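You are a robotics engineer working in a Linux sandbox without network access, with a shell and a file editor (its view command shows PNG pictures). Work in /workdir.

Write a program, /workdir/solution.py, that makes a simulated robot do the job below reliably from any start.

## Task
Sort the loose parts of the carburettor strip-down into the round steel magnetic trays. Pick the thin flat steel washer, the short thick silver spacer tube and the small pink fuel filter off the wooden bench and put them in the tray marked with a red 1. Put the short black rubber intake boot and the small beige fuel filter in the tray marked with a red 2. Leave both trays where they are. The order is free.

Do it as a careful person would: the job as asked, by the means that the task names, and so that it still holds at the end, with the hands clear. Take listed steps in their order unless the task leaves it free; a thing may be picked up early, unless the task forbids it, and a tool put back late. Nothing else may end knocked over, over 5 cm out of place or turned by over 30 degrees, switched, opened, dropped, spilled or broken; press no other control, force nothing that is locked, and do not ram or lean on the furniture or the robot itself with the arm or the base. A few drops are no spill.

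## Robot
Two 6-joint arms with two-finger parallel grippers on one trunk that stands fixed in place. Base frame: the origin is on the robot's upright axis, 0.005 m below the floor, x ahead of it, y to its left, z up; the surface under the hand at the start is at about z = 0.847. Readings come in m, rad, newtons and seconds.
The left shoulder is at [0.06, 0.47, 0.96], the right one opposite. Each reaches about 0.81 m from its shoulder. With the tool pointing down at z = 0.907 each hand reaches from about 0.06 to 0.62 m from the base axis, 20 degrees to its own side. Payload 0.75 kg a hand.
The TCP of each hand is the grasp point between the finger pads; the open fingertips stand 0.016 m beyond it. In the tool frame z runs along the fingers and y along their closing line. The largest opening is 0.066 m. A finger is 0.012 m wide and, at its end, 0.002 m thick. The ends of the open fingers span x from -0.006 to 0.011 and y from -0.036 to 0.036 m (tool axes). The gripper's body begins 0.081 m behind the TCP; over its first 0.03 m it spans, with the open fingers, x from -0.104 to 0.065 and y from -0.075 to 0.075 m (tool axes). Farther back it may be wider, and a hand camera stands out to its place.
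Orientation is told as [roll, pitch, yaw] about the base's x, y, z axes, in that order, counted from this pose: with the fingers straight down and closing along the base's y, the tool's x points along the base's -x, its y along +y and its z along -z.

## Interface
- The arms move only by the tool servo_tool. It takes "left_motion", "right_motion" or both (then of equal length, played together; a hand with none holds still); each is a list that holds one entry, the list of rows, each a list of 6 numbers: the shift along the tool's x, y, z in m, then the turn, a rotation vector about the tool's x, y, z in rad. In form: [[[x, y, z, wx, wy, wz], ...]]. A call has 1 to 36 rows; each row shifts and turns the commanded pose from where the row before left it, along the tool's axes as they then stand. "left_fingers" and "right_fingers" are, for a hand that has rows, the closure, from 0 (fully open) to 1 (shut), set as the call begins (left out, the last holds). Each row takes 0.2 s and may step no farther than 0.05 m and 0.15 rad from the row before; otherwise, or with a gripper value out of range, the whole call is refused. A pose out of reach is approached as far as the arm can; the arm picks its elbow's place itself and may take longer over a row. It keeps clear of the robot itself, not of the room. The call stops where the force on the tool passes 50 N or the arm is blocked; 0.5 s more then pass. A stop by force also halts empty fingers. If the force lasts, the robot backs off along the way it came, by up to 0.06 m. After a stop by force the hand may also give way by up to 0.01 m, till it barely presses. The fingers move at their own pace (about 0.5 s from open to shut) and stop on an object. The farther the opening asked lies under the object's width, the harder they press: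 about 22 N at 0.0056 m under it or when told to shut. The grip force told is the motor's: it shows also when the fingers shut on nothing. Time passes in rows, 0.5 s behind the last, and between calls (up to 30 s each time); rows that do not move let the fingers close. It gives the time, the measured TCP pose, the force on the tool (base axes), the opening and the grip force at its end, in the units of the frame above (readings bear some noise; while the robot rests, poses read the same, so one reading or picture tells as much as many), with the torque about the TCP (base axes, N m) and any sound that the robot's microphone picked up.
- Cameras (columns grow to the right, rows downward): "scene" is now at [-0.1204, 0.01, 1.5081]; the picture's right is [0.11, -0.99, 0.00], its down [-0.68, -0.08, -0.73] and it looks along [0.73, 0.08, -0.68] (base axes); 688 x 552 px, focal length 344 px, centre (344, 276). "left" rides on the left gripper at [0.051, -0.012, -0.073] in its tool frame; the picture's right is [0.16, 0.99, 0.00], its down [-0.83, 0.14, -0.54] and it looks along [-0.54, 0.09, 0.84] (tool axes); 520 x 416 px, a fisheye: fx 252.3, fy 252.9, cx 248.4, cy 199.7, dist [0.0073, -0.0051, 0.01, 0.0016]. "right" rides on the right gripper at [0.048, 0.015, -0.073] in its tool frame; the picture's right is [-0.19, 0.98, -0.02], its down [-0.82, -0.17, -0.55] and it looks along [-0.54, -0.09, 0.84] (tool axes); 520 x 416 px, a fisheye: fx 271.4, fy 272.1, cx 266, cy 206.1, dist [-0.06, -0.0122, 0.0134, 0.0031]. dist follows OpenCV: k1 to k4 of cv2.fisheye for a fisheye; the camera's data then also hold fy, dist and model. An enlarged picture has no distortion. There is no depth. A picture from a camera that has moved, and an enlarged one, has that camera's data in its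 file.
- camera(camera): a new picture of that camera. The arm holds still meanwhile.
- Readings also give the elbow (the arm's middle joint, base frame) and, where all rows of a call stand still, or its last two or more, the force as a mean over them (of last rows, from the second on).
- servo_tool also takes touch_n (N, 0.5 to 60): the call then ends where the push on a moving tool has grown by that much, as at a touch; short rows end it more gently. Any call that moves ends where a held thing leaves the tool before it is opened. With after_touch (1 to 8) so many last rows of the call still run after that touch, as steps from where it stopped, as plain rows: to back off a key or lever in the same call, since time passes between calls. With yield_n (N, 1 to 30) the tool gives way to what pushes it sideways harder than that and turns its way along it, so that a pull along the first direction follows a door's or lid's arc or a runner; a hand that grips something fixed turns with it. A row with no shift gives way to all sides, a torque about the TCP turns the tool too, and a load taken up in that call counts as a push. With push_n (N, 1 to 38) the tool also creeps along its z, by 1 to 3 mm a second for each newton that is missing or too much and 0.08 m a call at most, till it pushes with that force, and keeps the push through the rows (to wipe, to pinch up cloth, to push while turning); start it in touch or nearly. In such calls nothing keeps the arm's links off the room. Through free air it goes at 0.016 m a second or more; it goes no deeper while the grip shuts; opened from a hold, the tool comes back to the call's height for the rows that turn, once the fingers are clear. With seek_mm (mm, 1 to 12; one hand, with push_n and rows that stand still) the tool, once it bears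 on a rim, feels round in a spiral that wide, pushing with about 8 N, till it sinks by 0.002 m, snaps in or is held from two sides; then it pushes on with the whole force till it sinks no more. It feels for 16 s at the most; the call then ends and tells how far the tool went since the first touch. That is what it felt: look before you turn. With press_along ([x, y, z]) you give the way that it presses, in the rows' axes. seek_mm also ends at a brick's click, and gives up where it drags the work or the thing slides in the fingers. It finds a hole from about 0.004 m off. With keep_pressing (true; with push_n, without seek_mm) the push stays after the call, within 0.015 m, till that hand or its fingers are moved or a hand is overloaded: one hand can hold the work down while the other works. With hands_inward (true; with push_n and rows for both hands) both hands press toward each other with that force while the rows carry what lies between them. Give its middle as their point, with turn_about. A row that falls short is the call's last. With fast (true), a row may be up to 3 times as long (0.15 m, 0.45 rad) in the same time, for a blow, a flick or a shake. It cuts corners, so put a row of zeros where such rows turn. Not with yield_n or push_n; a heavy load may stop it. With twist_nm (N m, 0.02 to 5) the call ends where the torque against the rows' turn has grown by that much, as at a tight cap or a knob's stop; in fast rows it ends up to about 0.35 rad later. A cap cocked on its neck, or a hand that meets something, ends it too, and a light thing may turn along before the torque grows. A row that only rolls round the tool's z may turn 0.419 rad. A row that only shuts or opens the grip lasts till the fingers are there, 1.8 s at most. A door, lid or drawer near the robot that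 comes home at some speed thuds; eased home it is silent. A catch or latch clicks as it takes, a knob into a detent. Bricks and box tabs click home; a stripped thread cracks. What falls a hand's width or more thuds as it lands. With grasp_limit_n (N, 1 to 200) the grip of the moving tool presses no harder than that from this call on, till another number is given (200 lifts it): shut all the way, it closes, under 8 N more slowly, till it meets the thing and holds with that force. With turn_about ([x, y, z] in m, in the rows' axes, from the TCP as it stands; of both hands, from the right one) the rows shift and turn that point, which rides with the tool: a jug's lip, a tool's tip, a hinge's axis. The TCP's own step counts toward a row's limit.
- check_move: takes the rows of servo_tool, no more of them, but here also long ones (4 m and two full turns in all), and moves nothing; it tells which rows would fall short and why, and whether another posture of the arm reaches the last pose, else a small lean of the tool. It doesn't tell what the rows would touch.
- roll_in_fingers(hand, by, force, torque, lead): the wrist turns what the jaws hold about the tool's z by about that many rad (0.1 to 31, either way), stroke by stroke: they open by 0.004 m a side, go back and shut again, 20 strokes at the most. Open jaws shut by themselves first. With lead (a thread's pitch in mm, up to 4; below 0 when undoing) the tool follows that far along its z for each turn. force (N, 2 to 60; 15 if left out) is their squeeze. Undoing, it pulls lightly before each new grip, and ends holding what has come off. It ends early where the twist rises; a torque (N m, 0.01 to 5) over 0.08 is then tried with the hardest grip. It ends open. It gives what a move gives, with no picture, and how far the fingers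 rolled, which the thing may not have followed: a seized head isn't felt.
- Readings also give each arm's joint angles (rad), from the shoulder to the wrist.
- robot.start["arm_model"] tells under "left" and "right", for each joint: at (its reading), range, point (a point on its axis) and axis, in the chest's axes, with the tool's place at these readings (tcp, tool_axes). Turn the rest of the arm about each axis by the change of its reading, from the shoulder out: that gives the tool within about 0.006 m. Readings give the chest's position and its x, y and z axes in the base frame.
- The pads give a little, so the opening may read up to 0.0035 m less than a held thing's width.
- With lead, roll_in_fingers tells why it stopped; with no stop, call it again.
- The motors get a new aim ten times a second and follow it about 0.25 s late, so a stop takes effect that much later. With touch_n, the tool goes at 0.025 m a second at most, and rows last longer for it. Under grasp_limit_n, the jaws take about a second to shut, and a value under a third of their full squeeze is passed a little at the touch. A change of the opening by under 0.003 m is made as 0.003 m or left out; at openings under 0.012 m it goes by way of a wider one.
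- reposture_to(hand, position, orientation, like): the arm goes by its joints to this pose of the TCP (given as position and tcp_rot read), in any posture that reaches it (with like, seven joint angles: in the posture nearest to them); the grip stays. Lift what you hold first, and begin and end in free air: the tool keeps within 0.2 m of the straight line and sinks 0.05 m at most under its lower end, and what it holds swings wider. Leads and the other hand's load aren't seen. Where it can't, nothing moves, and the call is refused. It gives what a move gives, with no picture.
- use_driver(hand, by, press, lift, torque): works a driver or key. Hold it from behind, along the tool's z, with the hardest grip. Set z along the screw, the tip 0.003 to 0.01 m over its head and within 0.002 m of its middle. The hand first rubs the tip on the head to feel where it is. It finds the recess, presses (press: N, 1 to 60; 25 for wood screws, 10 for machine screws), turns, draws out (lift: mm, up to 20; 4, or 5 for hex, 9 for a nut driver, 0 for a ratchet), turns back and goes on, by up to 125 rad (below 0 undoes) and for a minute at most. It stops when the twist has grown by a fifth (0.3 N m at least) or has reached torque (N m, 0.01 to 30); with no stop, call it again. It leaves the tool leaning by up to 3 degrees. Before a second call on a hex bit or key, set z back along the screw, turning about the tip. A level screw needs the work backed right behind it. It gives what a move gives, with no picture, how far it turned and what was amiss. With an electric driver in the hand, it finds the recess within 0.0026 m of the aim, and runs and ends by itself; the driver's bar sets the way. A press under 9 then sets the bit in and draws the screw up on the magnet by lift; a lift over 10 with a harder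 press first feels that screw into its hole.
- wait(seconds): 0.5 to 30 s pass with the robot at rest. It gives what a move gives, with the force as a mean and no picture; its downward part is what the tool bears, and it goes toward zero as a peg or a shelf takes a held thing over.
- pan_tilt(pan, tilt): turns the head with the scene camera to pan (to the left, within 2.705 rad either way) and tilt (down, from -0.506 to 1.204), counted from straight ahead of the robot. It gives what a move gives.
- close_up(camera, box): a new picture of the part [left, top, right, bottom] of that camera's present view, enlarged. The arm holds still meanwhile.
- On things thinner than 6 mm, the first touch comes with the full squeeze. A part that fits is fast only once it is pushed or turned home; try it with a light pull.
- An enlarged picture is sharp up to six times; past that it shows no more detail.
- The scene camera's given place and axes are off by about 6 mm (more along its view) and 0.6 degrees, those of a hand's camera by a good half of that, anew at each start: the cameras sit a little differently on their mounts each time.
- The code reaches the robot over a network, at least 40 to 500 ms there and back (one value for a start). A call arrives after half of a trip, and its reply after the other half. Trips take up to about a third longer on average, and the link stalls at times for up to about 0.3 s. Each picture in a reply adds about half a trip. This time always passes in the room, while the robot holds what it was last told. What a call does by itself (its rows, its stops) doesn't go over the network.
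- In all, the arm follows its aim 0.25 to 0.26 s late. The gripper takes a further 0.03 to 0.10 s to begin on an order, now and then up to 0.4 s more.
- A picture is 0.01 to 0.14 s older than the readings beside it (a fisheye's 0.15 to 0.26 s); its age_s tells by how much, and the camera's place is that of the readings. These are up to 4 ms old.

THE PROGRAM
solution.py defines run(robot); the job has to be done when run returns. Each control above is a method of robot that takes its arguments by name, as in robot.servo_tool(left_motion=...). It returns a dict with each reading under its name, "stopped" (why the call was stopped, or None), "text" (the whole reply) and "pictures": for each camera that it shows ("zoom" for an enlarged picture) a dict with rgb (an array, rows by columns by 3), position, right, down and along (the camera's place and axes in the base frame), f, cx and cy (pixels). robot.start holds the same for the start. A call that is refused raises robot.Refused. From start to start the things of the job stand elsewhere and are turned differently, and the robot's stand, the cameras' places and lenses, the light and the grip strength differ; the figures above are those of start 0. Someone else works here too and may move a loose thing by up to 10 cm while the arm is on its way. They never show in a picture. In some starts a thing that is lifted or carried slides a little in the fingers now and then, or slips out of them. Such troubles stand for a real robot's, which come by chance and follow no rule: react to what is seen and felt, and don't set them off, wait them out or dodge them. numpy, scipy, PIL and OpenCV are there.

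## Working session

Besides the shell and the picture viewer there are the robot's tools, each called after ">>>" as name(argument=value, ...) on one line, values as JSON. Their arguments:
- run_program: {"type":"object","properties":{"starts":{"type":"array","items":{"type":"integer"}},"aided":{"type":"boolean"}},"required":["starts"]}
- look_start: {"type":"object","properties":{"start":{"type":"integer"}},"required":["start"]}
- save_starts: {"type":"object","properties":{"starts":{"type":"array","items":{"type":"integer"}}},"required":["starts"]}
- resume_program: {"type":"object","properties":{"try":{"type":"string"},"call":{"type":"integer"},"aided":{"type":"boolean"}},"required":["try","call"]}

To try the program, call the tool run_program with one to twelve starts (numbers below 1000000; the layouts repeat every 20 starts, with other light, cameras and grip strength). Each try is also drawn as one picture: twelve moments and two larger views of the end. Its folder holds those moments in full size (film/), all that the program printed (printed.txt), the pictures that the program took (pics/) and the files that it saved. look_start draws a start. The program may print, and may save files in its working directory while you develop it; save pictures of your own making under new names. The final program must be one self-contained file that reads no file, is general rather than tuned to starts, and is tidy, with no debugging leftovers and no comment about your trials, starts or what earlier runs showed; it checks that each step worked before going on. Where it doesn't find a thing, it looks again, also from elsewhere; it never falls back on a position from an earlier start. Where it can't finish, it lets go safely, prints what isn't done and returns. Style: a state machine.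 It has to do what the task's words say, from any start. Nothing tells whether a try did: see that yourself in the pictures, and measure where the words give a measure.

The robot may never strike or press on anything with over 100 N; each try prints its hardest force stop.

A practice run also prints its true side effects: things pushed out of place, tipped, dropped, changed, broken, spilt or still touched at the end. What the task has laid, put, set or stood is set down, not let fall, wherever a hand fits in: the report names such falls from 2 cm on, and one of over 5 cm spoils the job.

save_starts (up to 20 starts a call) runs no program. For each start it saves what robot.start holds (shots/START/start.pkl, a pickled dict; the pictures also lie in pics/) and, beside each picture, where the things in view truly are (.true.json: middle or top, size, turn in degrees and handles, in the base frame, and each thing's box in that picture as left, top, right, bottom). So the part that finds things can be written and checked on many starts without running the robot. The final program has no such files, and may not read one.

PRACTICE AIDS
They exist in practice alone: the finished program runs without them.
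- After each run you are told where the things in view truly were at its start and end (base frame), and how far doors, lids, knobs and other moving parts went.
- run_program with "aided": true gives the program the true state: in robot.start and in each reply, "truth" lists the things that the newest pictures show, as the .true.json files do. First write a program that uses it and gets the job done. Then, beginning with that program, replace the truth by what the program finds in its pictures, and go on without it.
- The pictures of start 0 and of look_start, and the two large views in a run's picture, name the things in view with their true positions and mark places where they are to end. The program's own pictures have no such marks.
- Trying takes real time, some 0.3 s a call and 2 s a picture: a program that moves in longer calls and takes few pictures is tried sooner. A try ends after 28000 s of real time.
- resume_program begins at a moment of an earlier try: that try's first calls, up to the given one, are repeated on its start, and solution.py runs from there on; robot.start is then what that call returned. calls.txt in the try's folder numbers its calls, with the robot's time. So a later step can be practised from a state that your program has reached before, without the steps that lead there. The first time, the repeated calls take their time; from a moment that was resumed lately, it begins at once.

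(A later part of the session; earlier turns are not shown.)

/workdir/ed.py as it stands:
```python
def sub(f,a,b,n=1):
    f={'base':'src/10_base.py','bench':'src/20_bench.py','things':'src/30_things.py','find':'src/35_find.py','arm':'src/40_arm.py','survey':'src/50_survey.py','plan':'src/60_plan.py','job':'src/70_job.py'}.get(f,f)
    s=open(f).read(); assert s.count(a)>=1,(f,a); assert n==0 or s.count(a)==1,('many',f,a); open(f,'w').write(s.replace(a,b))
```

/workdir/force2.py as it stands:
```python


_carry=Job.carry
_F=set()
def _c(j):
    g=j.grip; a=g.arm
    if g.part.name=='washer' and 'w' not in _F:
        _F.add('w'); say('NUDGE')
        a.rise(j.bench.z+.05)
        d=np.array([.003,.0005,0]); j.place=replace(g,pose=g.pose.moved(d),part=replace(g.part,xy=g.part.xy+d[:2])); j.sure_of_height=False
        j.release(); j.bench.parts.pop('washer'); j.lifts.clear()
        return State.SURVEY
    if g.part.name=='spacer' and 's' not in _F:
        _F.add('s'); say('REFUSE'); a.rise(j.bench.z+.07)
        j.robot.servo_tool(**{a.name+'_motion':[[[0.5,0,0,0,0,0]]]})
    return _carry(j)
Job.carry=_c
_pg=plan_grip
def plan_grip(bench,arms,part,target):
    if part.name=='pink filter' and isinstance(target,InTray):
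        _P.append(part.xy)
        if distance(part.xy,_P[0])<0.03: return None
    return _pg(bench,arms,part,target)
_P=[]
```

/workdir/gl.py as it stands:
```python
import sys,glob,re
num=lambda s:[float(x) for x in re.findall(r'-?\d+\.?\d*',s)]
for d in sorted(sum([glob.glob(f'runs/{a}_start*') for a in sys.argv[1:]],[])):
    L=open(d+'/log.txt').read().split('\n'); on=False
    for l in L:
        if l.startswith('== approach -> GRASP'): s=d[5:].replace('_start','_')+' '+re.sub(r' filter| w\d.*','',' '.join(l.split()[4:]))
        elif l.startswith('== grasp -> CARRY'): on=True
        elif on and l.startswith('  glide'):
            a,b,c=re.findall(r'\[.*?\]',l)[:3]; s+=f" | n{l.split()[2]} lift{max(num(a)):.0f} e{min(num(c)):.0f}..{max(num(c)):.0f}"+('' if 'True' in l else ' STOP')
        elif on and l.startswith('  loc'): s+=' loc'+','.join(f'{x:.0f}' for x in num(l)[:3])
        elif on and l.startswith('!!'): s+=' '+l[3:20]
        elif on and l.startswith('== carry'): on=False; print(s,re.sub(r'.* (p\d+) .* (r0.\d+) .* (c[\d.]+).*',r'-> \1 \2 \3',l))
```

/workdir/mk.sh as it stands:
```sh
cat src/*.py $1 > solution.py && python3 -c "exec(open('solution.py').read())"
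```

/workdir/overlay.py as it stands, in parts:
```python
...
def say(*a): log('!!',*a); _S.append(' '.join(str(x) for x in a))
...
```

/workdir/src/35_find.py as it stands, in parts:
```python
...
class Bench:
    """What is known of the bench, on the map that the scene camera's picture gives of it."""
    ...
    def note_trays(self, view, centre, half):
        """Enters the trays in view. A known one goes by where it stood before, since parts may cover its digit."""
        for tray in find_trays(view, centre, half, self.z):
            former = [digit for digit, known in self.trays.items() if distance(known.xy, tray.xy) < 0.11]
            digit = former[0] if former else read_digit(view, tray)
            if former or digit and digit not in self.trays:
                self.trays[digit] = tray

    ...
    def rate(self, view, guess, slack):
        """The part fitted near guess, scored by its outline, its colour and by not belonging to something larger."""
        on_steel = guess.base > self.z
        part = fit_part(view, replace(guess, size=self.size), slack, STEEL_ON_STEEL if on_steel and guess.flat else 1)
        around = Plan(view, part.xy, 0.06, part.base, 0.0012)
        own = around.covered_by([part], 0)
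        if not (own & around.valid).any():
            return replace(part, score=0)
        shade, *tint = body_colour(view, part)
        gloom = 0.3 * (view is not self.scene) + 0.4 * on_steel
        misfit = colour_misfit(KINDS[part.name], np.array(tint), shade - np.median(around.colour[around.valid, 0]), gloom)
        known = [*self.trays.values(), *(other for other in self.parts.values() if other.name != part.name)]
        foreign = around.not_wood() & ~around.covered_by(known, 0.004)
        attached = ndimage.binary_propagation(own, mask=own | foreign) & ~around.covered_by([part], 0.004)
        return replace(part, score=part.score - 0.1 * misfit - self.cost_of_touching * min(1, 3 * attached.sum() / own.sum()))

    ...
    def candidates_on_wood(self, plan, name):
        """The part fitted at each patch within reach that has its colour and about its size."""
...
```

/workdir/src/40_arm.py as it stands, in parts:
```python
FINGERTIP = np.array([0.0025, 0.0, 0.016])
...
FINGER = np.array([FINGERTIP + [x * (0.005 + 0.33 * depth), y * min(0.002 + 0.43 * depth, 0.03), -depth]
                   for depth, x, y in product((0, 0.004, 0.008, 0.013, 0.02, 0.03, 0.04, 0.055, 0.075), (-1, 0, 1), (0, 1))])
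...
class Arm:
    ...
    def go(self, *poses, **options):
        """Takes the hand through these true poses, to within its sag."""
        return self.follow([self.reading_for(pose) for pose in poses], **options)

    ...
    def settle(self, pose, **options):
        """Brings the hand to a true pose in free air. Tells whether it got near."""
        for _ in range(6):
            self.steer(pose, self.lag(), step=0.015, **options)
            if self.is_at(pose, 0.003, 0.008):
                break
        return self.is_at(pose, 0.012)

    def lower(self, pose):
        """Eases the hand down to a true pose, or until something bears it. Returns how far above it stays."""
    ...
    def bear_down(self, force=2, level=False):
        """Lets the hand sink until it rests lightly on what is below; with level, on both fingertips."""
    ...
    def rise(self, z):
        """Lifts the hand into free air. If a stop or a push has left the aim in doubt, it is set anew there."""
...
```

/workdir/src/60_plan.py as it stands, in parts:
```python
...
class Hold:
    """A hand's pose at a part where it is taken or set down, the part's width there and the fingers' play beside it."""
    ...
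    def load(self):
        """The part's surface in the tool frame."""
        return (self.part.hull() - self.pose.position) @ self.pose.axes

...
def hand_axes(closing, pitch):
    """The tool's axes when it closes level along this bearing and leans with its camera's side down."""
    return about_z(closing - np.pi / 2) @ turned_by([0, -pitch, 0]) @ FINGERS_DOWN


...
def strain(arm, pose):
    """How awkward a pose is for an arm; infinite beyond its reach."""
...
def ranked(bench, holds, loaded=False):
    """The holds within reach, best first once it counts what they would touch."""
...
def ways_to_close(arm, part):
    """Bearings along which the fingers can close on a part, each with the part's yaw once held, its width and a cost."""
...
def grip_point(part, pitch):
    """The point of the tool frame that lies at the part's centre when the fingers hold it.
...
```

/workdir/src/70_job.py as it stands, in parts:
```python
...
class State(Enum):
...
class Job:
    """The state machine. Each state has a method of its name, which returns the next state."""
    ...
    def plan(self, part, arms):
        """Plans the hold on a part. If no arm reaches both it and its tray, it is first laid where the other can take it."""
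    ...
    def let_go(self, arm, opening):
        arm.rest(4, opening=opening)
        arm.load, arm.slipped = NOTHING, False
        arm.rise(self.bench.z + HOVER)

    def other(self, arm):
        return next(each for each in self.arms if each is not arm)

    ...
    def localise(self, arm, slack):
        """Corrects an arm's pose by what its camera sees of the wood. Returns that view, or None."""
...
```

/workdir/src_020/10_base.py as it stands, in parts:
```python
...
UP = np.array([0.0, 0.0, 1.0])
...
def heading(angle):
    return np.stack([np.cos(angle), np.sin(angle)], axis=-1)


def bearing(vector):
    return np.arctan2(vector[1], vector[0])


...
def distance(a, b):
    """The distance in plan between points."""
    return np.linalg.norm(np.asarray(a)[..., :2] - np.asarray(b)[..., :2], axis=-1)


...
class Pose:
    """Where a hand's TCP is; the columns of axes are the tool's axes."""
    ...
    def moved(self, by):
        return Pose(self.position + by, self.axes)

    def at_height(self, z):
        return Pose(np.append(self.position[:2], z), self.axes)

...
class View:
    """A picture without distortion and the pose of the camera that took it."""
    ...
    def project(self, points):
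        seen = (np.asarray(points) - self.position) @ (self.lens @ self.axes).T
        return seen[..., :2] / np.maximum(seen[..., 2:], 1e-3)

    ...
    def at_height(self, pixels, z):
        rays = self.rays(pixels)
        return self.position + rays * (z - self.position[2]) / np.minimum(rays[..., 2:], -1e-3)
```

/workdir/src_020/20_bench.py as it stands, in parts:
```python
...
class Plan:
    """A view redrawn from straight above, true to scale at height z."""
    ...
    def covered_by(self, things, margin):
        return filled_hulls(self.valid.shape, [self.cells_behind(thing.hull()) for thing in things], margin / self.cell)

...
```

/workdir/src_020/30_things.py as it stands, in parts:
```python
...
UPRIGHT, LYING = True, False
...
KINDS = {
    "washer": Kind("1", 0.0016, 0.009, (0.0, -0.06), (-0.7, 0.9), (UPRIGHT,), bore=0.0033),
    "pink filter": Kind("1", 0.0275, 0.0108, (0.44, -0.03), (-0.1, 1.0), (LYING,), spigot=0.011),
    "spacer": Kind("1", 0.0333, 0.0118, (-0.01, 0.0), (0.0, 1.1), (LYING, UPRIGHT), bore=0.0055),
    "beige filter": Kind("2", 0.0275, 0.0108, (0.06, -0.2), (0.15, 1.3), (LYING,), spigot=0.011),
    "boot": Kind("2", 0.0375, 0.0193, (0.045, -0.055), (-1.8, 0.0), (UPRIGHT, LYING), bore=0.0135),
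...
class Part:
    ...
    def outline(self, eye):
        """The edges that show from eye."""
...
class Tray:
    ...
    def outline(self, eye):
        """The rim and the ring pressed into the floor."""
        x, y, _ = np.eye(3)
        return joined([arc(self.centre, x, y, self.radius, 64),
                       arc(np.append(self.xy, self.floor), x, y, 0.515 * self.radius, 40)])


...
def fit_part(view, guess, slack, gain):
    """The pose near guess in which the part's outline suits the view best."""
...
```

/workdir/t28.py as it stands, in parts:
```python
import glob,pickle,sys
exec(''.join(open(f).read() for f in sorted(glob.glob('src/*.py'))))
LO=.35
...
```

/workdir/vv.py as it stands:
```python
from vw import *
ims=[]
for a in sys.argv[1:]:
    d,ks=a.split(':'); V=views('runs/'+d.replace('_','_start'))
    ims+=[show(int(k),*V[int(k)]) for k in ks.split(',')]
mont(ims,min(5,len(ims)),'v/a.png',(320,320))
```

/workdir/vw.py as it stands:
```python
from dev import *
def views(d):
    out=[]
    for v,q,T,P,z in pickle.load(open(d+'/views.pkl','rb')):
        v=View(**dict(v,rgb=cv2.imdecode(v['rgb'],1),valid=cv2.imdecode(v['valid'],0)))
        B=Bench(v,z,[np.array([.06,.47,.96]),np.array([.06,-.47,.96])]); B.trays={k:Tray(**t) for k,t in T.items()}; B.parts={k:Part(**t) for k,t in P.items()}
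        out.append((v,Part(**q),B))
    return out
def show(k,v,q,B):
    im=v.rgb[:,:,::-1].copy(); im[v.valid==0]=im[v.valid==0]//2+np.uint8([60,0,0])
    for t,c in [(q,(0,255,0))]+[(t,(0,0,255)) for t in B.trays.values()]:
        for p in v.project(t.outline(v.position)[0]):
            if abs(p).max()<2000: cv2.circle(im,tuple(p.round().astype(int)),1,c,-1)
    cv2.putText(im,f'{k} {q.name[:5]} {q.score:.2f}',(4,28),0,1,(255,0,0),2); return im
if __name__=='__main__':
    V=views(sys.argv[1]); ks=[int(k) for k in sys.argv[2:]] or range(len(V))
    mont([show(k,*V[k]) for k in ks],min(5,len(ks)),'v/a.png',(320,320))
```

```bash
cd /workdir && python3 - <<'E'
import json,glob,numpy as np
from collections import Counter
C=Counter()
for s in range(100,120):
    D={}
    for f in glob.glob(f'shots/{s}/pics/*.true.json'):
        T=json.load(open(f)); T=T if isinstance(T,list) else T['things']
        for t in T:
            if any(k in t['name'] for k in('washer','spacer','boot','filter')): D[(t['name'],tuple(t['centre']))]=t
    for t in D.values(): C[t['name'],round(t.get('tilt',0)/15)*15]+=1
print(C)
E
cat > force3.py <<'E'


_carry=Job.carry; _F=set()
def _c(j):
    g=j.grip; a=g.arm; n=g.part.name
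    if n in('spacer','boot') and n not in _F:
        _F.add(n); say('TIP',n)
        a.rise(j.bench.z+.09)
        ax=hand_axes(bearing(g.part.xy-a.shoulder[:2])+np.pi/2,np.radians(58)); low=np.min(np.concatenate([g.load,FINGER])@ax[2])
        pose=Pose(np.append(g.part.xy-ax[:2]@g.load.mean(axis=0),j.bench.z-low),ax)
        a.go(pose.at_height(j.bench.z+.12),step=.015); j.localise(a,.04); a.settle(pose.moved(.02*UP)); a.lower(pose.moved(.003*UP)); a.bear_down()
        j.let_go(a,g.opening); j.lifts[n]=0; j.not_set_down.clear()
        return State.SURVEY
    return _carry(j)
Job.carry=_c
_pg=plan_grip
def plan_grip(bench,arms,part,target):
    if part.name in('spacer','boot') and part.name not in _F:
        H=[]
        for arm in arms:
            for closing,yaw,w,c in ways_to_close(arm,part):
                ax=hand_axes(closing,-np.radians(32)); pose=Pose(part.centre-ax@grip_point(part,np.radians(32))*1,ax)
                if part.upright: pose=Pose(part.centre+.003*UP-ax@(FINGERTIP+[0,0,-.008]),ax)
                if c<1: H.append(Hold(arm,pose,replace(part,yaw=yaw),w,.008,strain(arm,pose)))
        return next(ranked(bench,H))
    return _pg(bench,arms,part,target)
_vp=viewing_pose
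def viewing_pose(arm,pose,z):
    if pose.axes[2,0]>0.1: return pose.at_height(z) if 0 else Pose(pose.position,hand_axes(pose.closing,0)).at_height(z)
    return _vp(arm,pose,z)
E
sh mk.sh "overlay.py force3.py"
```

```text
Counter({('fuel filter', 0): 40, ('intake boot', 0): 20, ('spacer', 0): 20, ('steel washer', 0): 14})
```

>>> run_program(starts=[3,7])

```text
start 3: the program ran to its end; ended at 1122 s after 937 calls; force stops 0; side effects: none; picture: runs/029_start3/film.png
truly, at the start (base frame, m): steel washer middle [0.33, 0.374, 0.88], turned 88.0 degrees; magnetic tray 1 top [0.385, 0.253, 0.89], turned -173.0 degrees; intake boot middle [0.43, -0.103, 0.898], turned -51.0 degrees; magnetic tray 2 top [0.599, -0.059, 0.89], turned 93.0 degrees; spacer middle [0.36, 0.449, 0.891], turned -74.0 degrees; fuel filter middle [0.628, 0.357, 0.89], turned 51.0 degrees; fuel filter middle [0.547, -0.2, 0.89], turned 87.0 degrees; magnetic tray middle [0.385, 0.253, 0.897], turned -173.0 degrees; jet spanner middle [0.606, 0.25, 0.881], turned -31.0 degrees; magnetic tray middle [0.599, -0.059, 0.895], turned 93.0 degrees; float bowl middle [0.569, 0.672, 0.896], turned -78.0 degrees; cross-head screwdriver middle [0.8, 0.402, 0.892], turned -172.0 degrees; brass brush middle [0.709, 0.193, 0.89], turned 9.0 degrees; flat screwdriver middle [0.813, 0.34, 0.892], turned -177.0 degrees
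truly, at the end (base frame, m): steel washer middle [0.401, 0.245, 0.891], turned 82.0 degrees; magnetic tray 1 top [0.386, 0.253, 0.89], turned -173.0 degrees; intake boot middle [0.423, -0.103, 0.9], turned 46.0 degrees; magnetic tray 2 top [0.599, -0.059, 0.89], turned 93.0 degrees; spacer middle [0.371, 0.245, 0.907], turned -156.0 degrees; fuel filter middle [0.385, 0.282, 0.901], turned -31.0 degrees; fuel filter middle [0.589, -0.041, 0.901], turned 39.0 degrees; magnetic tray middle [0.599, -0.059, 0.895], turned 93.0 degrees; hardened old gasket middle [0.63, -0.233, 0.88]; grease tin lid middle [0.728, 0.018, 0.909], turned -96.0 degrees; spare float bowl middle [0.773, -0.096, 0.907], turned -89.0 degrees; grease tin middle [0.728, 0.018, 0.896], turned -96.0 degrees; measuring jug middle [0.614, -0.387, 0.951], turned -142.0 degrees; float bowl middle [0.569, 0.672, 0.896], turned -78.0 degrees; float bowl middle [0.555, 0.744, 0.896], turned -78.0 degrees; choke lever middle [0.567, 0.794, 0.951], turned to -0.0 degrees (shut 0.0, open 72.0)
truly, parts that move: choke lever turns from 0 (shut) to 72 (open) degrees: -0 at the start, -0 to -0 on the way, -0 at the end; throttle lever turns from 0 (shut) to 55 (open) degrees: -0 at the start, -0 to -0 on the way, -0 at the end; third drain screw turns from 0 (shut) to 360 (open) degrees: 0 at the start, 0 to 0 on the way, 0 at the end; fourth drain screw turns from 0 (shut) to 360 (open) degrees: 0 at the start, 0 to 0 on the way, 0 at the end; caliper slider slides from 0 (shut) to 146 (open) mm: 58.4 at the start, 58.4 to 58.4 on the way, 58.4 at the end; spray button slides from 0 (shut) to 3 (open) mm: -0 at the start, -0 to -0 on the way, -0 at the end
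Not done: the boot is not known to be in tray 2.
TIP spacer; stop 194.6 the arm fell short [0.2, -5.8, 6.1]; stop 195.4 the arm fell short [-0.5, -6.1, 5.3]; approach washe -> SURVEY; approach washe -> SURVEY; choose washe -> SEARCH; search washe -> CHOOSE;   cal right [-0.1 -0.1 -1.9] 0.73; TIP boot; stop 462.3 the arm fell short [8.6, 4.2, 1.5]; stop 463.1 the arm fell short [8.4, 3.0, 3.0]; stop 463.9 the arm fell short [8.1, 2.8, 2.8]; stop 464.7 the arm fell short [6.6, 2.6, 4.2]; stop 465.6 the arm fell short [5.1, 1.3, 4.2]; stop 481.9 the arm fell short [0.8, -4.4, -7.4]; stop 487.6 the arm fell short [2.3, -4.0, -6.7]; stop 490.2 the arm fell short [2.5, -3.9, -8.0]; choose boot -> SEARCH; search boot -> CHOOSE; choose boot -> SEA

start 7: the program ran to its end; ended at 704 s after 540 calls; force stops 0; side effects: none; picture: runs/029_start7/film.png
truly, at the start (base frame, m): steel washer middle [0.326, 0.366, 0.834], turned 49.0 degrees; magnetic tray 1 top [0.352, 0.223, 0.843], turned -1.0 degrees; intake boot middle [0.363, 0.047, 0.85], turned -130.0 degrees; magnetic tray 2 top [0.487, -0.052, 0.843], turned 11.0 degrees; spacer middle [0.451, 0.32, 0.844], turned -108.0 degrees; fuel filter middle [0.525, 0.378, 0.843], turned 101.0 degrees; fuel filter middle [0.384, -0.11, 0.843], turned -75.0 degrees; magnetic tray middle [0.487, -0.052, 0.848], turned 11.0 degrees; magnetic tray middle [0.352, 0.223, 0.85], turned -1.0 degrees; jet spanner middle [0.572, 0.272, 0.835], turned -25.0 degrees; grease tin lid middle [0.692, 0.007, 0.861], turned -108.0 degrees; brass brush middle [0.613, 0.21, 0.843], turned 42.0 degrees
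truly, at the end (base frame, m): steel washer middle [0.333, 0.241, 0.844], turned 28.0 degrees; magnetic tray 1 top [0.352, 0.223, 0.843], turned -1.0 degrees; intake boot middle [0.493, -0.029, 0.863], turned -76.0 degrees; magnetic tray 2 top [0.487, -0.052, 0.843], turned 11.0 degrees; spacer middle [0.365, 0.237, 0.859], turned -125.0 degrees; fuel filter middle [0.336, 0.206, 0.853], turned 140.0 degrees; fuel filter middle [0.46, -0.036, 0.853], turned -108.0 degrees; magnetic tray middle [0.352, 0.223, 0.85], turned -1.0 degrees; float bowl middle [0.55, 0.638, 0.849], turned -79.0 degrees; measuring jug middle [0.655, -0.331, 0.898], turned -158.0 degrees; choke lever middle [0.549, 0.754, 0.901], turned to -0.0 degrees (shut 0.0, open 72.0); float bowl middle [0.537, 0.706, 0.849], turned -79.0 degrees; throttle lever middle [0.594, 0.751, 0.927], turned to -0.0 degrees (shut 0.0, open 55.0)
truly, parts that move: choke lever turns from 0 (shut) to 72 (open) degrees: -0 at the start, -0 to -0 on the way, -0 at the end; throttle lever turns from 0 (shut) to 55 (open) degrees: -0 at the start, -0 to -0 on the way, -0 at the end; fourth drain screw turns from 0 (shut) to 360 (open) degrees: -0 at the start, -0 to -0 on the way, -0 at the end; third drain screw turns from 0 (shut) to 360 (open) degrees: 0 at the start, 0 to 0 on the way, 0 at the end
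TIP spacer; stop 221.2 the arm fell short [1.4, -1.5, 7.7]; stop 222.3 the arm fell short [-0.7, -0.9, 5.1]; stop 223.5 the arm fell short [1.8, -2.0, 7.4]; stop 224.4 the arm fell short [1.6, -0.4, 5.4]; stop 226.4 the arm fell short [-1.3, -0.9, 3.6]; stop 227.8 the arm fell short [1.9, 0.3, 7.3]; stop 245.0 the arm fell short [1.5, 2.2, -3.6]; approach washe -> SURVEY; approach washe -> SURVEY; choose washe -> SEARCH; search washe -> CHOOSE; choose washe -> SEARCH; search washe -> CHOOSE; TIP boot; stop 535.8 the arm fell short [4.7, -6.5, 1.6]; stop 536.7 the arm fell short [0.3, -3.4, 6.1]; stop 537.9 the arm fell short [0.5, -3.6, 6.6]; stop 539.8 the arm fell short [-0.4, -1.1, 4.5];
```

```bash
cd /workdir && grep "^== survey\|cal r" runs/029_start3/log.txt | cut -c11-170 | sed 's/-> CHOOSE//' | head -9;  awk '/TIP boot/{f=1} f' runs/029_start3/log.txt | grep "confirm.*boot" | tr '\n' ';' | cut -c1-600; echo; awk '/TIP boot/{f=1} f' runs/029_start7/log.txt | grep "confirm.*boot\|== survey" | cut -c1-160 | tr '\n' ';' | cut -c1-600
cat > t29.py <<'E'
import glob,pickle,re,sys
src=''.join(open(f).read() for f in sorted(glob.glob('src/*.py')))
src=src.replace("        return replace(part, score=part.score - 0.1 * misfit -","        REC.append((part,misfit,min(1,3*attached.sum()/own.sum())))\n        return replace(part, score=part.score - 0.1 * misfit -")
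REC=[]; exec(src); ims=[]
for d,k,z,xy in (('029_start3',5,.8785,(.423,-.103)),('029_start7',5,.832,(.36,.047))):
    m=pickle.load(open(f'runs/{d}/scene{k}.pkl','rb'))['mosaic']; rgb=cv2.imdecode(m[0],1)
    v=View(rgb,m[1],m[2],m[3],cv2.resize(m[4],rgb.shape[1::-1],interpolation=cv2.INTER_NEAREST))
    B=Bench(v,z,[np.array([.06,.47,.96]),np.array([.06,-.47,.96])]); B.note_trays(v,B.middle,.7); REC.clear()
    list(B.candidates_on_wood(Plan(v,B.middle,.65,z,.0015),'boot'))
    c=v.project(np.array([*xy,z+.02])).astype(int); ims.append(cv2.resize(rgb[c[1]-70:c[1]+70,c[0]-70:c[0]+70],(280,280)))
    for p,mf,at in [r for r in REC if distance(r[0].xy,xy)<.04]:
        print(d,p.upright,p.xy.round(3),round(np.degrees(p.yaw)),round(p.size,2),round(p.score,2),round(mf,2),round(at,2))
        if not p.upright:
            im=ims[-1].copy()
            for q in (v.project(p.outline(v.position)[0])-c+70)*2: cv2.circle(im,tuple(np.int32(q)),1,(0,255,0),-1)
            ims.append(im)
cv2.imwrite('v/a.png',np.hstack(ims)[...,::-1])
E
echo; python3 t29.py
```

```text
-> MEASURE 
 z0.879 s0.98 1234 wash0.50@0.390,0.480 pink0.55@0.387,0.283 spac0.64@0.366,0.455 beig0.79@0.544,-0.198 boot0.77@0.424,-0.098
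 z0.879 s0.98 1234 wash0.54@0.395,0.475 pink0.55@0.387,0.283 spac0.64@0.366,0.456 beig0.79@0.544,-0.198 boot0.77@0.424,-0.098
 z0.879 s0.98 1234 pink0.55@0.387,0.283 spac0.64@0.367,0.456 beig0.79@0.544,-0.198 boot0.77@0.425,-0.099
ight [-0.1 -0.1 -1.9] 0.73
t [ 0.5  0.  -1.3] 1.0
 z0.879 s0.98 1234 wash0.76@0.402,0.247 pink0.55@0.387,0.283 spac0.63@0.372,0.248 beig0.65@0.588,-0.040
 z0.879 s0.98 1234 wash0.76@0.402,0.247 pink0.55@0.387,0.283 spac0.63@0.372,0.248 beig0.65@0.588,-0.040
 z0.879 s0.98 1234 wash0.76@0.402,0.247 pink0.55@0.387,0.283 spac0.63@0.372,0.248 beig0.65@0.588,-0.040
  confirm 25 boot False 0.41 [ 6.4 -1.1];  confirm 26 boot False 0.21 [11.5  2.6];  confirm 27 boot False 0.30 [ 1.2 -2.2];  confirm 28 boot True 0.67 [-2.2 -2.8];  confirm 29 boot True 0.58 [-0.3 -3.5];  confirm 30 boot False 0.46 [5.  5.9];  confirm 31 boot False 0.47 [2.7 4.2];  confirm 32 boot False 0.45 [4.4 0.7];  confirm 33 boot False 0.38 [0.4 0.6];  confirm 34 boot False 0.34 [-1.3 -1.2];  confirm 35 boot True 0.58 [-1.8 -2.2];  confirm 36 boot True 0.62 [-0.7 -5.1];  confirm 37 boot False 0.43 [6.3 5.8];  confirm 38 boot False 0.47 [3.6 5.3];  confirm 39 boot False 0.46 [-1.9 -1.2]; 

== survey -> CHOOSE z0.833 s0.93 1234 wash0.76@0.335,0.241 pink0.61@0.337,0.207 spac0.68@0.367,0.237 beig0.55@0.459,-0.039;  confirm 25 boot True 0.72 [-2.   2.3];  confirm 26 boot True 0.49 [0.3 4.1];  confirm 27 boot True 0.54 [-0.   0.3];  confirm 30 boot False 0.31 [  1.8 -12.3];== survey -> CHOOSE z0.833 s0.93 1234 wash0.76@0.335,0.241 pink0.61@0.337,0.207 spac0.68@0.367,0.237 beig0.58@0.457,-0.038 boot0.00@0.502,-0.050;

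029_start3 True [ 0.413 -0.104] 0 0.96 0.2 0.02 0.07
029_start3 False [ 0.421 -0.105] 36 1.02 0.36 0.0 0.0
029_start7 True [0.368 0.057] 0 0.91 0.21 0.01 0.0
029_start7 False [0.368 0.059] 132 0.97 0.47 0.01 0.0
```

View /workdir/v/a.png

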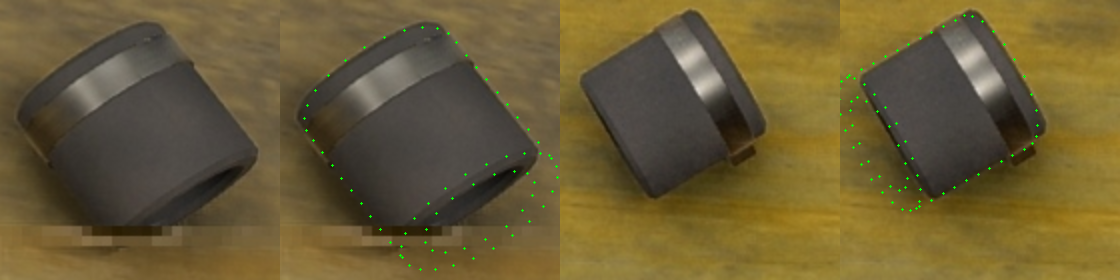

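```bash
cd /workdir && python3 vv.py 029_3:25,28,31 029_7:25,27
```

```text
(no output)
```

View /workdir/v/a.png

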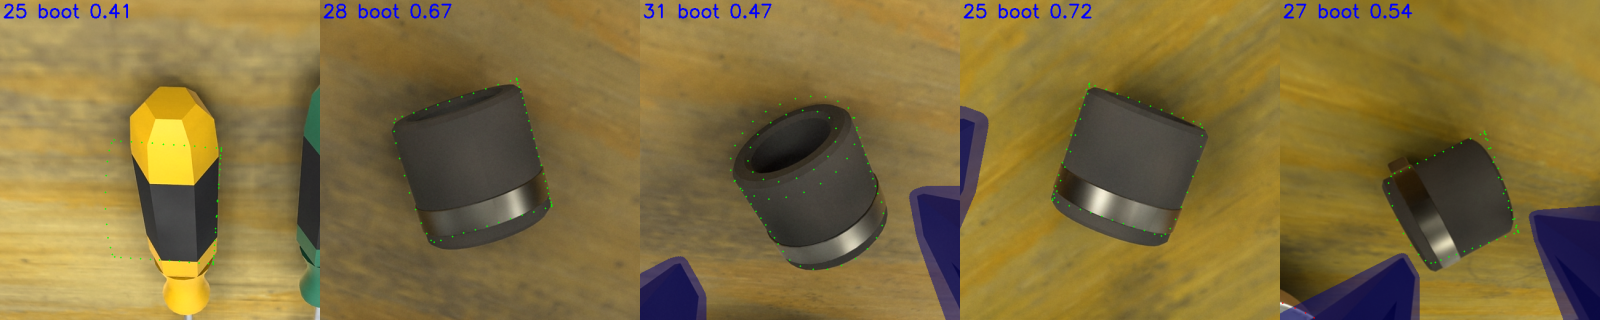

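```bash
cd /workdir && python3 - <<'E'
from ed import sub
sub('things','''    The tint is counted from bare steel and the shades from the wood around the part.
''','''    The tint is counted from bare steel and the shades from the wood around the part. The slopes are those
    of its axis when it lies on its side.
''')
sub('things','''    spigot: float = 0.0
''','''    spigot: float = 0.0
    slopes: tuple = (0.0,)
''')
sub('things','(UPRIGHT, LYING), bore=0.0135)','(UPRIGHT, LYING), bore=0.0135,\n                 slopes=(-0.24, -0.12, 0.0, 0.12, 0.24))')
sub('things','''    yaw: float = 0.0
    size''','''    yaw: float = 0.0
    slope: float = 0.0
    size''')
sub('things','UP if self.upright else np.append(heading(self.yaw), 0)','UP if self.upright else np.append(np.cos(self.slope) * heading(self.yaw), np.sin(self.slope))')
sub('things','''    yaws = [0.0] if guess.upright else np.radians(np.arange(0, 180, 9))
    variants = [replace(guess, yaw=yaw) for yaw in yaws]
''','''    turns = [(0.0, 0.0)] if guess.upright else product(np.radians(np.arange(0, 180, 9)), KINDS[guess.name].slopes)
    variants = [replace(guess, yaw=yaw, slope=slope) for yaw, slope in turns]
''')
sub('find','''        patches *= ~plan.covered_by(self.trays.values(), 0.002)
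''','''        patches *= ~plan.covered_by([*self.trays.values(), *self.bulky_besides(name)], 0.002)
''')
sub('find','''    def may_be(self, part):''','''    def bulky_besides(self, name):
        return [part for part in self.parts.values() if part.name != name and not part.flat]

    def may_be(self, part):''')
sub('find','for other in self.parts.values() if other.name != part.name and not other.flat)','for other in self.bulky_besides(part.name))')
E
python3 t29.py; head -12 vw.py; cat > t30.py <<'E'
from vw import *
for d,ks in (('029_start3',range(25,40)),('029_start7',range(25,28))):
    V=views('runs/'+d)
    for k in ks:
        v,p=V[k][:2]; q=fit_part(v,replace(p,size=.98 if '3' in d[-1] else .93),.012,1); print(f'{k}:{p.score:.2f}->{q.score:.2f}/{q.slope}',end=' ')
E
python3 t30.py; python3 t26.py | tail -4
```

```text
029_start3 True [ 0.413 -0.104] 0 0.96 0.2 0.02 0.07
029_start3 False [ 0.425 -0.102] 47 0.99 0.64 0.0 0.0
029_start7 True [0.368 0.057] 0 0.91 0.21 0.01 0.0
029_start7 False [0.372 0.056] 125 0.93 0.76 0.0 0.0
from dev import *
def views(d):
    out=[]
    for v,q,T,P,z in pickle.load(open(d+'/views.pkl','rb')):
        v=View(**dict(v,rgb=cv2.imdecode(v['rgb'],1),valid=cv2.imdecode(v['valid'],0)))
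        B=Bench(v,z,[np.array([.06,.47,.96]),np.array([.06,-.47,.96])]); B.trays={k:Tray(**t) for k,t in T.items()}; B.parts={k:Part(**t) for k,t in P.items()}
        out.append((v,Part(**q),B))
    return out
def show(k,v,q,B):
    im=v.rgb[:,:,::-1].copy(); im[v.valid==0]=im[v.valid==0]//2+np.uint8([60,0,0])
    for t,c in [(q,(0,255,0))]+[(t,(0,0,255)) for t in B.trays.values()]:
        for p in v.project(t.outline(v.position)[0]):
25:0.41->0.41/0.0 26:0.21->0.40/0.0 27:0.30->0.42/-0.24 28:0.67->0.75/0.24 29:0.58->0.73/0.24 30:0.46->0.63/0.24 31:0.47->0.65/0.24 32:0.45->0.62/0.12 33:0.38->0.57/0.24 34:0.34->0.35/-0.12 35:0.58->0.73/0.24 36:0.62->0.74/0.24 37:0.43->0.62/0.24 38:0.47->0.64/0.24 39:0.46->0.65/0.24 25:0.72->0.73/0.0 26:0.49->0.77/-0.24 27:0.54->0.75/-0.24 boot 
 true low 0.70/0.0(19) 0.73/0.0(44) 0.74/0.0(45) 0.74/0.0(6) 0.74/0.0(2) 0.74/0.0(13) 
 true att  
 false 0.62/1.0(1) 0.62/1.0(41) 0.61/1.0(17) 0.58/1.0(19) 0.57/1.0(10) 0.54/1.0(18) 0.49/1.0(16) 0.47/1.0(46)
```

```bash
cd /workdir; python3 gl.py 029 | cut -c5-; python3 - <<'E'
p='src/10_base.py'; s=open(p).read()
if not s.startswith('"""'):
    open(p,'w').write('''"""Sorts the loose parts of a carburettor into the magnetic trays marked 1 and 2.

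The scene camera maps the bench and finds the trays, their digits and the parts. A hand finds its true pose on
that map from the wood's grain, looks closely at a part, takes it, carries it low and sets it down in its tray.
The state machine, Job, is at the end of the file; each of its steps is checked by sight or by feel.
"""

'''+s)
E
sh mk.sh; python3 - <<'E'
import ast,re
s=open('/workdir/solution.py').read(); T=ast.parse(s)
names=set()
for n in ast.walk(T):
    if isinstance(n,(ast.FunctionDef,ast.ClassDef)): names.add(n.name)
    if isinstance(n,ast.Name) and isinstance(n.ctx,ast.Store): names.add(n.id)
    if isinstance(n,ast.Attribute) and isinstance(n.ctx,ast.Store): names.add(n.attr)
    if isinstance(n,ast.alias): names.add(n.asname or n.name)
print('once:',[n for n in names if len(re.findall(r'\b'+n+r'\b',s))<2])
for f in ast.walk(T):
    if isinstance(f,ast.FunctionDef):
        used={n.id for n in ast.walk(f) if isinstance(n,ast.Name) and isinstance(n.ctx,ast.Load)}
        un=[a.arg for a in f.args.args if a.arg not in used and a.arg not in('self','cls')]+[n.id for n in ast.walk(f) if isinstance(n,ast.Name) and isinstance(n.ctx,ast.Store) and n.id not in used and n.id!='_']
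        if un: print(f.name,un)
L=s.split('\n'); print(len(L),[sum(len(l)>k for l in L) for k in (120,130,135)],[l for l in L if '#' in l or 'open(' in l])
for l in L:
    if len(l)>132: print(l)
E
```

```text
3 l washer p0 tw0 r0.303 | n18 lift0 e-1..3 loc-1,-2,0 | n6 lift0 e-1..1 -> p0 r0.413 c0.0
3 l pink p20 tw55 r0.539 | n37 lift0 e-4..2 loc-0,0,2 | n5 lift0 e-3..3 -> p15 r0.329 c1.0
3 l spacer p0 tw-0 r0.309 loc0,0,-0 | n28 lift0 e-2..3 loc-1,-4,0 | n6 lift0 e-1..0 -> p0 r0.387 c0.2
3 r beige p25 tw64 r0.513 | n25 lift0 e-2..3 loc-0,1,1 | n7 lift0 e-2..5 -> p40 r0.545 c4.3
7 l washer p0 tw15 r0.285 | n17 lift0 e-1..3 loc-2,4,0 | n5 lift0 e-1..0 -> p0 r0.361 c0.0
7 l pink p0 tw-68 r0.477 | n37 lift0 e0..2 loc-3,0,1 | n5 lift0 e-1..4 -> p0 r0.383 c0.0
7 l spacer p0 tw-15 r0.426 loc0,0,-0 | n20 lift0 e-2..2 loc-1,1,0 | n5 lift0 e-1..4 -> p0 r0.386 c0.0
7 r beige p15 tw62 r0.454 | n21 lift0 e-3..3 loc-0,0,1 | n6 lift0 e-1..1 -> p20 r0.523 c0.8
7 r boot p25 tw-23 r0.535 loc-0,-0,0 | n21 lift0 e-2..3 loc-1,0,0 | n6 lift0 e-3..7 -> p25 r0.539 c1.8
once: ['recover', 'approach', 'release', 'measure', 'finish', 'choose', 'grasp', 'carry', 'check']
outline ['eye']
1721 [35, 4, 2] []
        return [(point[:2], cost + (wrapped(yaw - bearing(point - self.taker.shoulder), np.pi) / 0.6) ** 2) for cost, point in self.rated]
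    return next((lift for lift in np.arange(0, 0.16, 0.005) if clash(bench, pose.moved(lift * UP), opening, bench.z, load=load) < 1), 0.16)
```

```bash
cd /workdir && awk 'length>120 {print substr(FILENAME,5,2) ":" FNR ":" $0}' src/*.py
```

```text
20:35:        self.points = np.dstack([*np.meshgrid(self.corner[0] + steps, self.corner[1] + steps), np.full((size, size), z)])
30:104:        radius = np.select([along < self.length / 2, along < self.length / 2 + self.spigot], [self.radius, SPIGOT_RADIUS])
30:188:        valid = cv2.erode(cv2.warpPerspective(view.valid, warp, size, flags=cv2.INTER_NEAREST), np.ones((7, 7), np.uint8))
30:191:        self.tensor = np.stack([(a * b).sum(axis=-1) * valid for a, b in ((across, across), (across, down), (down, down))])
30:216:        maps = np.stack([blur(cv2.dilate(self.strength(self.tensor, k * np.pi / 12), np.ones((3, 3))), 1) for k in range(12)])
30:223:            scores = np.tensordot(weights, maps[layer, np.clip(y + shifts[:, None], 0, last), np.clip(x + shifts, 0, last)], 1)
30:232:            measures = {name: getattr(thing, name) + step * amount for (name, step), amount in zip(steps.items(), by[2:])}
35:43:    trays = [fit_tray(view, Tray(plan.place(cell), z), 0.025, np.linspace(0.85, 1.15, 11)) for cell in peaks(steel, 15, 0.4)]
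35:127:        """Enters a part from a survey. This sees poorly into trays: a part has left one only if it shows on once bare wood."""
35:130:            part = convincing(each for each in self.candidates_on_wood(plan, name) if self.clutter.is_bare(each.centre)) or known
35:156:                things[key] = replace(thing, xy=mapped(thing.xy), base=mapped([0, 0, thing.base])[2], size=factor * thing.size)
35:171:        misfit = colour_misfit(KINDS[part.name], np.array(tint), shade - np.median(around.colour[around.valid, 0]), gloom)
35:175:        return replace(part, score=part.score - 0.1 * misfit - self.cost_of_touching * min(1, 3 * attached.sum() / own.sum()))
35:178:        """The part as view shows it at about this place, or None. A faint outline will do just where a clear one lay."""
35:180:        unmoved = distance(seen.xy, part.xy) < 0.004 and (part.upright or abs(wrapped(seen.yaw - part.yaw, np.pi)) < 0.2)
35:191:        return not taken and sum(other.name == part.name and distance(other.xy, part.xy) < 0.01 for other in self.refuted) < 2
35:198:        patches = ring_mean(alike, plan.cell, 0, kind.radius) - ring_mean(np.maximum(alike, plan.not_wood()), plan.cell, *beyond)
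40:6:                   for depth, x, y in product((0, 0.004, 0.008, 0.013, 0.02, 0.03, 0.04, 0.055, 0.075), (-1, 0, 1), (0, 1))])
40:146:            if reply["stopped"] or short and (np.abs(rows_along([self.read, self.aim])) > np.repeat([0.03, 0.1], 3)).any():
50:50:        hidden = [16 * wanted[::4, ::4][hidden_by(arm, pose, self.overview.position, self.rays[::4, ::4])].sum() for pose in poses]
50:54:        return ~np.any([hidden_by(arm, pose, self.overview.position, self.rays) for arm, pose in zip(self.arms, poses)], axis=0)
60:29:        """The hold now that the fingers have centred the part that was seen, and squared it if they are at its width."""
60:33:        return replace(self, pose=Pose(position, self.pose.axes), part=replace(self.part, xy=xy, base=seen.base, yaw=yaw))
60:58:                 for point in points if all(distance(point, tray.xy) > tray.radius + 0.04 for tray in bench.trays.values())]
60:64:        return [(point[:2], cost + (wrapped(yaw - bearing(point - self.taker.shoulder), np.pi) / 0.6) ** 2) for cost, point in self.rated]
60:97:        depth = max(np.max(thing.top_over(near) - np.maximum(near[:, 2], floor), initial=0) for thing in things) if things else 0
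60:118:    """Bearings along which the fingers can close on a part, each with the part's yaw once held, its width and a cost."""
60:121:        return [(square + twist, square + twist - (0 if part.flat else np.pi / 2), 2 * part.radius, part.flat * (twist / 0.7) ** 2)
60:125:    by_ends = [(part.yaw + side, part.yaw, part.length + 2 * part.spigot, 8 if part.spigot else 4) for side in (0, np.pi)]
60:188:            holds.append(Hold(arm, pose, replace(grip.part, xy=xy, base=floor, yaw=yaw, score=0), grip.width, 0.003, cost))
60:194:    return next((lift for lift in np.arange(0, 0.16, 0.005) if clash(bench, pose.moved(lift * UP), opening, bench.z, load=load) < 1), 0.16)
70:209:        """Plans the hold on a part. If no arm reaches both it and its tray, it is first laid where the other can take it."""
70:231:        """Brings the open fingers beside the part, for a flat one right onto the bench. Tells whether they got there."""
70:269:        """Takes the held part to pose, low enough for a slip to do no harm. Tells whether it is still in the fingers."""
70:347:        for part in [replace(part, xy=part.xy + seen.xy - tray.xy) for part in bench.parts.values() if tray.holds(part.xy)]:
```

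```bash
cd /workdir && cat mk.sh && wc -l src/*.py solution.py && awk 'length>120 {print FILENAME":"FNR":"$0}' src/*.py
```

```text
cat src/*.py $1 > solution.py && python3 -c "exec(open('solution.py').read())"
   116 src/10_base.py
   147 src/20_bench.py
   292 src/30_things.py
   213 src/35_find.py
   279 src/40_arm.py
   109 src/50_survey.py
   210 src/60_plan.py
   354 src/70_job.py
  1720 solution.py
  3440 total
src/20_bench.py:35:        self.points = np.dstack([*np.meshgrid(self.corner[0] + steps, self.corner[1] + steps), np.full((size, size), z)])
src/30_things.py:104:        radius = np.select([along < self.length / 2, along < self.length / 2 + self.spigot], [self.radius, SPIGOT_RADIUS])
src/30_things.py:188:        valid = cv2.erode(cv2.warpPerspective(view.valid, warp, size, flags=cv2.INTER_NEAREST), np.ones((7, 7), np.uint8))
src/30_things.py:191:        self.tensor = np.stack([(a * b).sum(axis=-1) * valid for a, b in ((across, across), (across, down), (down, down))])
src/30_things.py:216:        maps = np.stack([blur(cv2.dilate(self.strength(self.tensor, k * np.pi / 12), np.ones((3, 3))), 1) for k in range(12)])
src/30_things.py:223:            scores = np.tensordot(weights, maps[layer, np.clip(y + shifts[:, None], 0, last), np.clip(x + shifts, 0, last)], 1)
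src/30_things.py:232:            measures = {name: getattr(thing, name) + step * amount for (name, step), amount in zip(steps.items(), by[2:])}
src/35_find.py:43:    trays = [fit_tray(view, Tray(plan.place(cell), z), 0.025, np.linspace(0.85, 1.15, 11)) for cell in peaks(steel, 15, 0.4)]
src/35_find.py:127:        """Enters a part from a survey. This sees poorly into trays: a part has left one only if it shows on once bare wood."""
src/35_find.py:130:            part = convincing(each for each in self.candidates_on_wood(plan, name) if self.clutter.is_bare(each.centre)) or known
src/35_find.py:156:                things[key] = replace(thing, xy=mapped(thing.xy), base=mapped([0, 0, thing.base])[2], size=factor * thing.size)
src/35_find.py:171:        misfit = colour_misfit(KINDS[part.name], np.array(tint), shade - np.median(around.colour[around.valid, 0]), gloom)
src/35_find.py:175:        return replace(part, score=part.score - 0.1 * misfit - self.cost_of_touching * min(1, 3 * attached.sum() / own.sum()))
src/35_find.py:178:        """The part as view shows it at about this place, or None. A faint outline will do just where a clear one lay."""
src/35_find.py:180:        unmoved = distance(seen.xy, part.xy) < 0.004 and (part.upright or abs(wrapped(seen.yaw - part.yaw, np.pi)) < 0.2)
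src/35_find.py:191:        return not taken and sum(other.name == part.name and distance(other.xy, part.xy) < 0.01 for other in self.refuted) < 2
src/35_find.py:198:        patches = ring_mean(alike, plan.cell, 0, kind.radius) - ring_mean(np.maximum(alike, plan.not_wood()), plan.cell, *beyond)
src/40_arm.py:6:                   for depth, x, y in product((0, 0.004, 0.008, 0.013, 0.02, 0.03, 0.04, 0.055, 0.075), (-1, 0, 1), (0, 1))])
src/40_arm.py:146:            if reply["stopped"] or short and (np.abs(rows_along([self.read, self.aim])) > np.repeat([0.03, 0.1], 3)).any():
src/50_survey.py:50:        hidden = [16 * wanted[::4, ::4][hidden_by(arm, pose, self.overview.position, self.rays[::4, ::4])].sum() for pose in poses]
src/50_survey.py:54:        return ~np.any([hidden_by(arm, pose, self.overview.position, self.rays) for arm, pose in zip(self.arms, poses)], axis=0)
src/60_plan.py:29:        """The hold now that the fingers have centred the part that was seen, and squared it if they are at its width."""
src/60_plan.py:33:        return replace(self, pose=Pose(position, self.pose.axes), part=replace(self.part, xy=xy, base=seen.base, yaw=yaw))
src/60_plan.py:58:                 for point in points if all(distance(point, tray.xy) > tray.radius + 0.04 for tray in bench.trays.values())]
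src/60_plan.py:64:        return [(point[:2], cost + (wrapped(yaw - bearing(point - self.taker.shoulder), np.pi) / 0.6) ** 2) for cost, point in self.rated]
src/60_plan.py:97:        depth = max(np.max(thing.top_over(near) - np.maximum(near[:, 2], floor), initial=0) for thing in things) if things else 0
src/60_plan.py:118:    """Bearings along which the fingers can close on a part, each with the part's yaw once held, its width and a cost."""
src/60_plan.py:121:        return [(square + twist, square + twist - (0 if part.flat else np.pi / 2), 2 * part.radius, part.flat * (twist / 0.7) ** 2)
src/60_plan.py:125:    by_ends = [(part.yaw + side, part.yaw, part.length + 2 * part.spigot, 8 if part.spigot else 4) for side in (0, np.pi)]
src/60_plan.py:188:            holds.append(Hold(arm, pose, replace(grip.part, xy=xy, base=floor, yaw=yaw, score=0), grip.width, 0.003, cost))
src/60_plan.py:194:    return next((lift for lift in np.arange(0, 0.16, 0.005) if clash(bench, pose.moved(lift * UP), opening, bench.z, load=load) < 1), 0.16)
src/70_job.py:209:        """Plans the hold on a part. If no arm reaches both it and its tray, it is first laid where the other can take it."""
src/70_job.py:231:        """Brings the open fingers beside the part, for a flat one right onto the bench. Tells whether they got there."""
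src/70_job.py:269:        """Takes the held part to pose, low enough for a slip to do no harm. Tells whether it is still in the fingers."""
src/70_job.py:347:        for part in [replace(part, xy=part.xy + seen.xy - tray.xy) for part in bench.parts.values() if tray.holds(part.xy)]:
```

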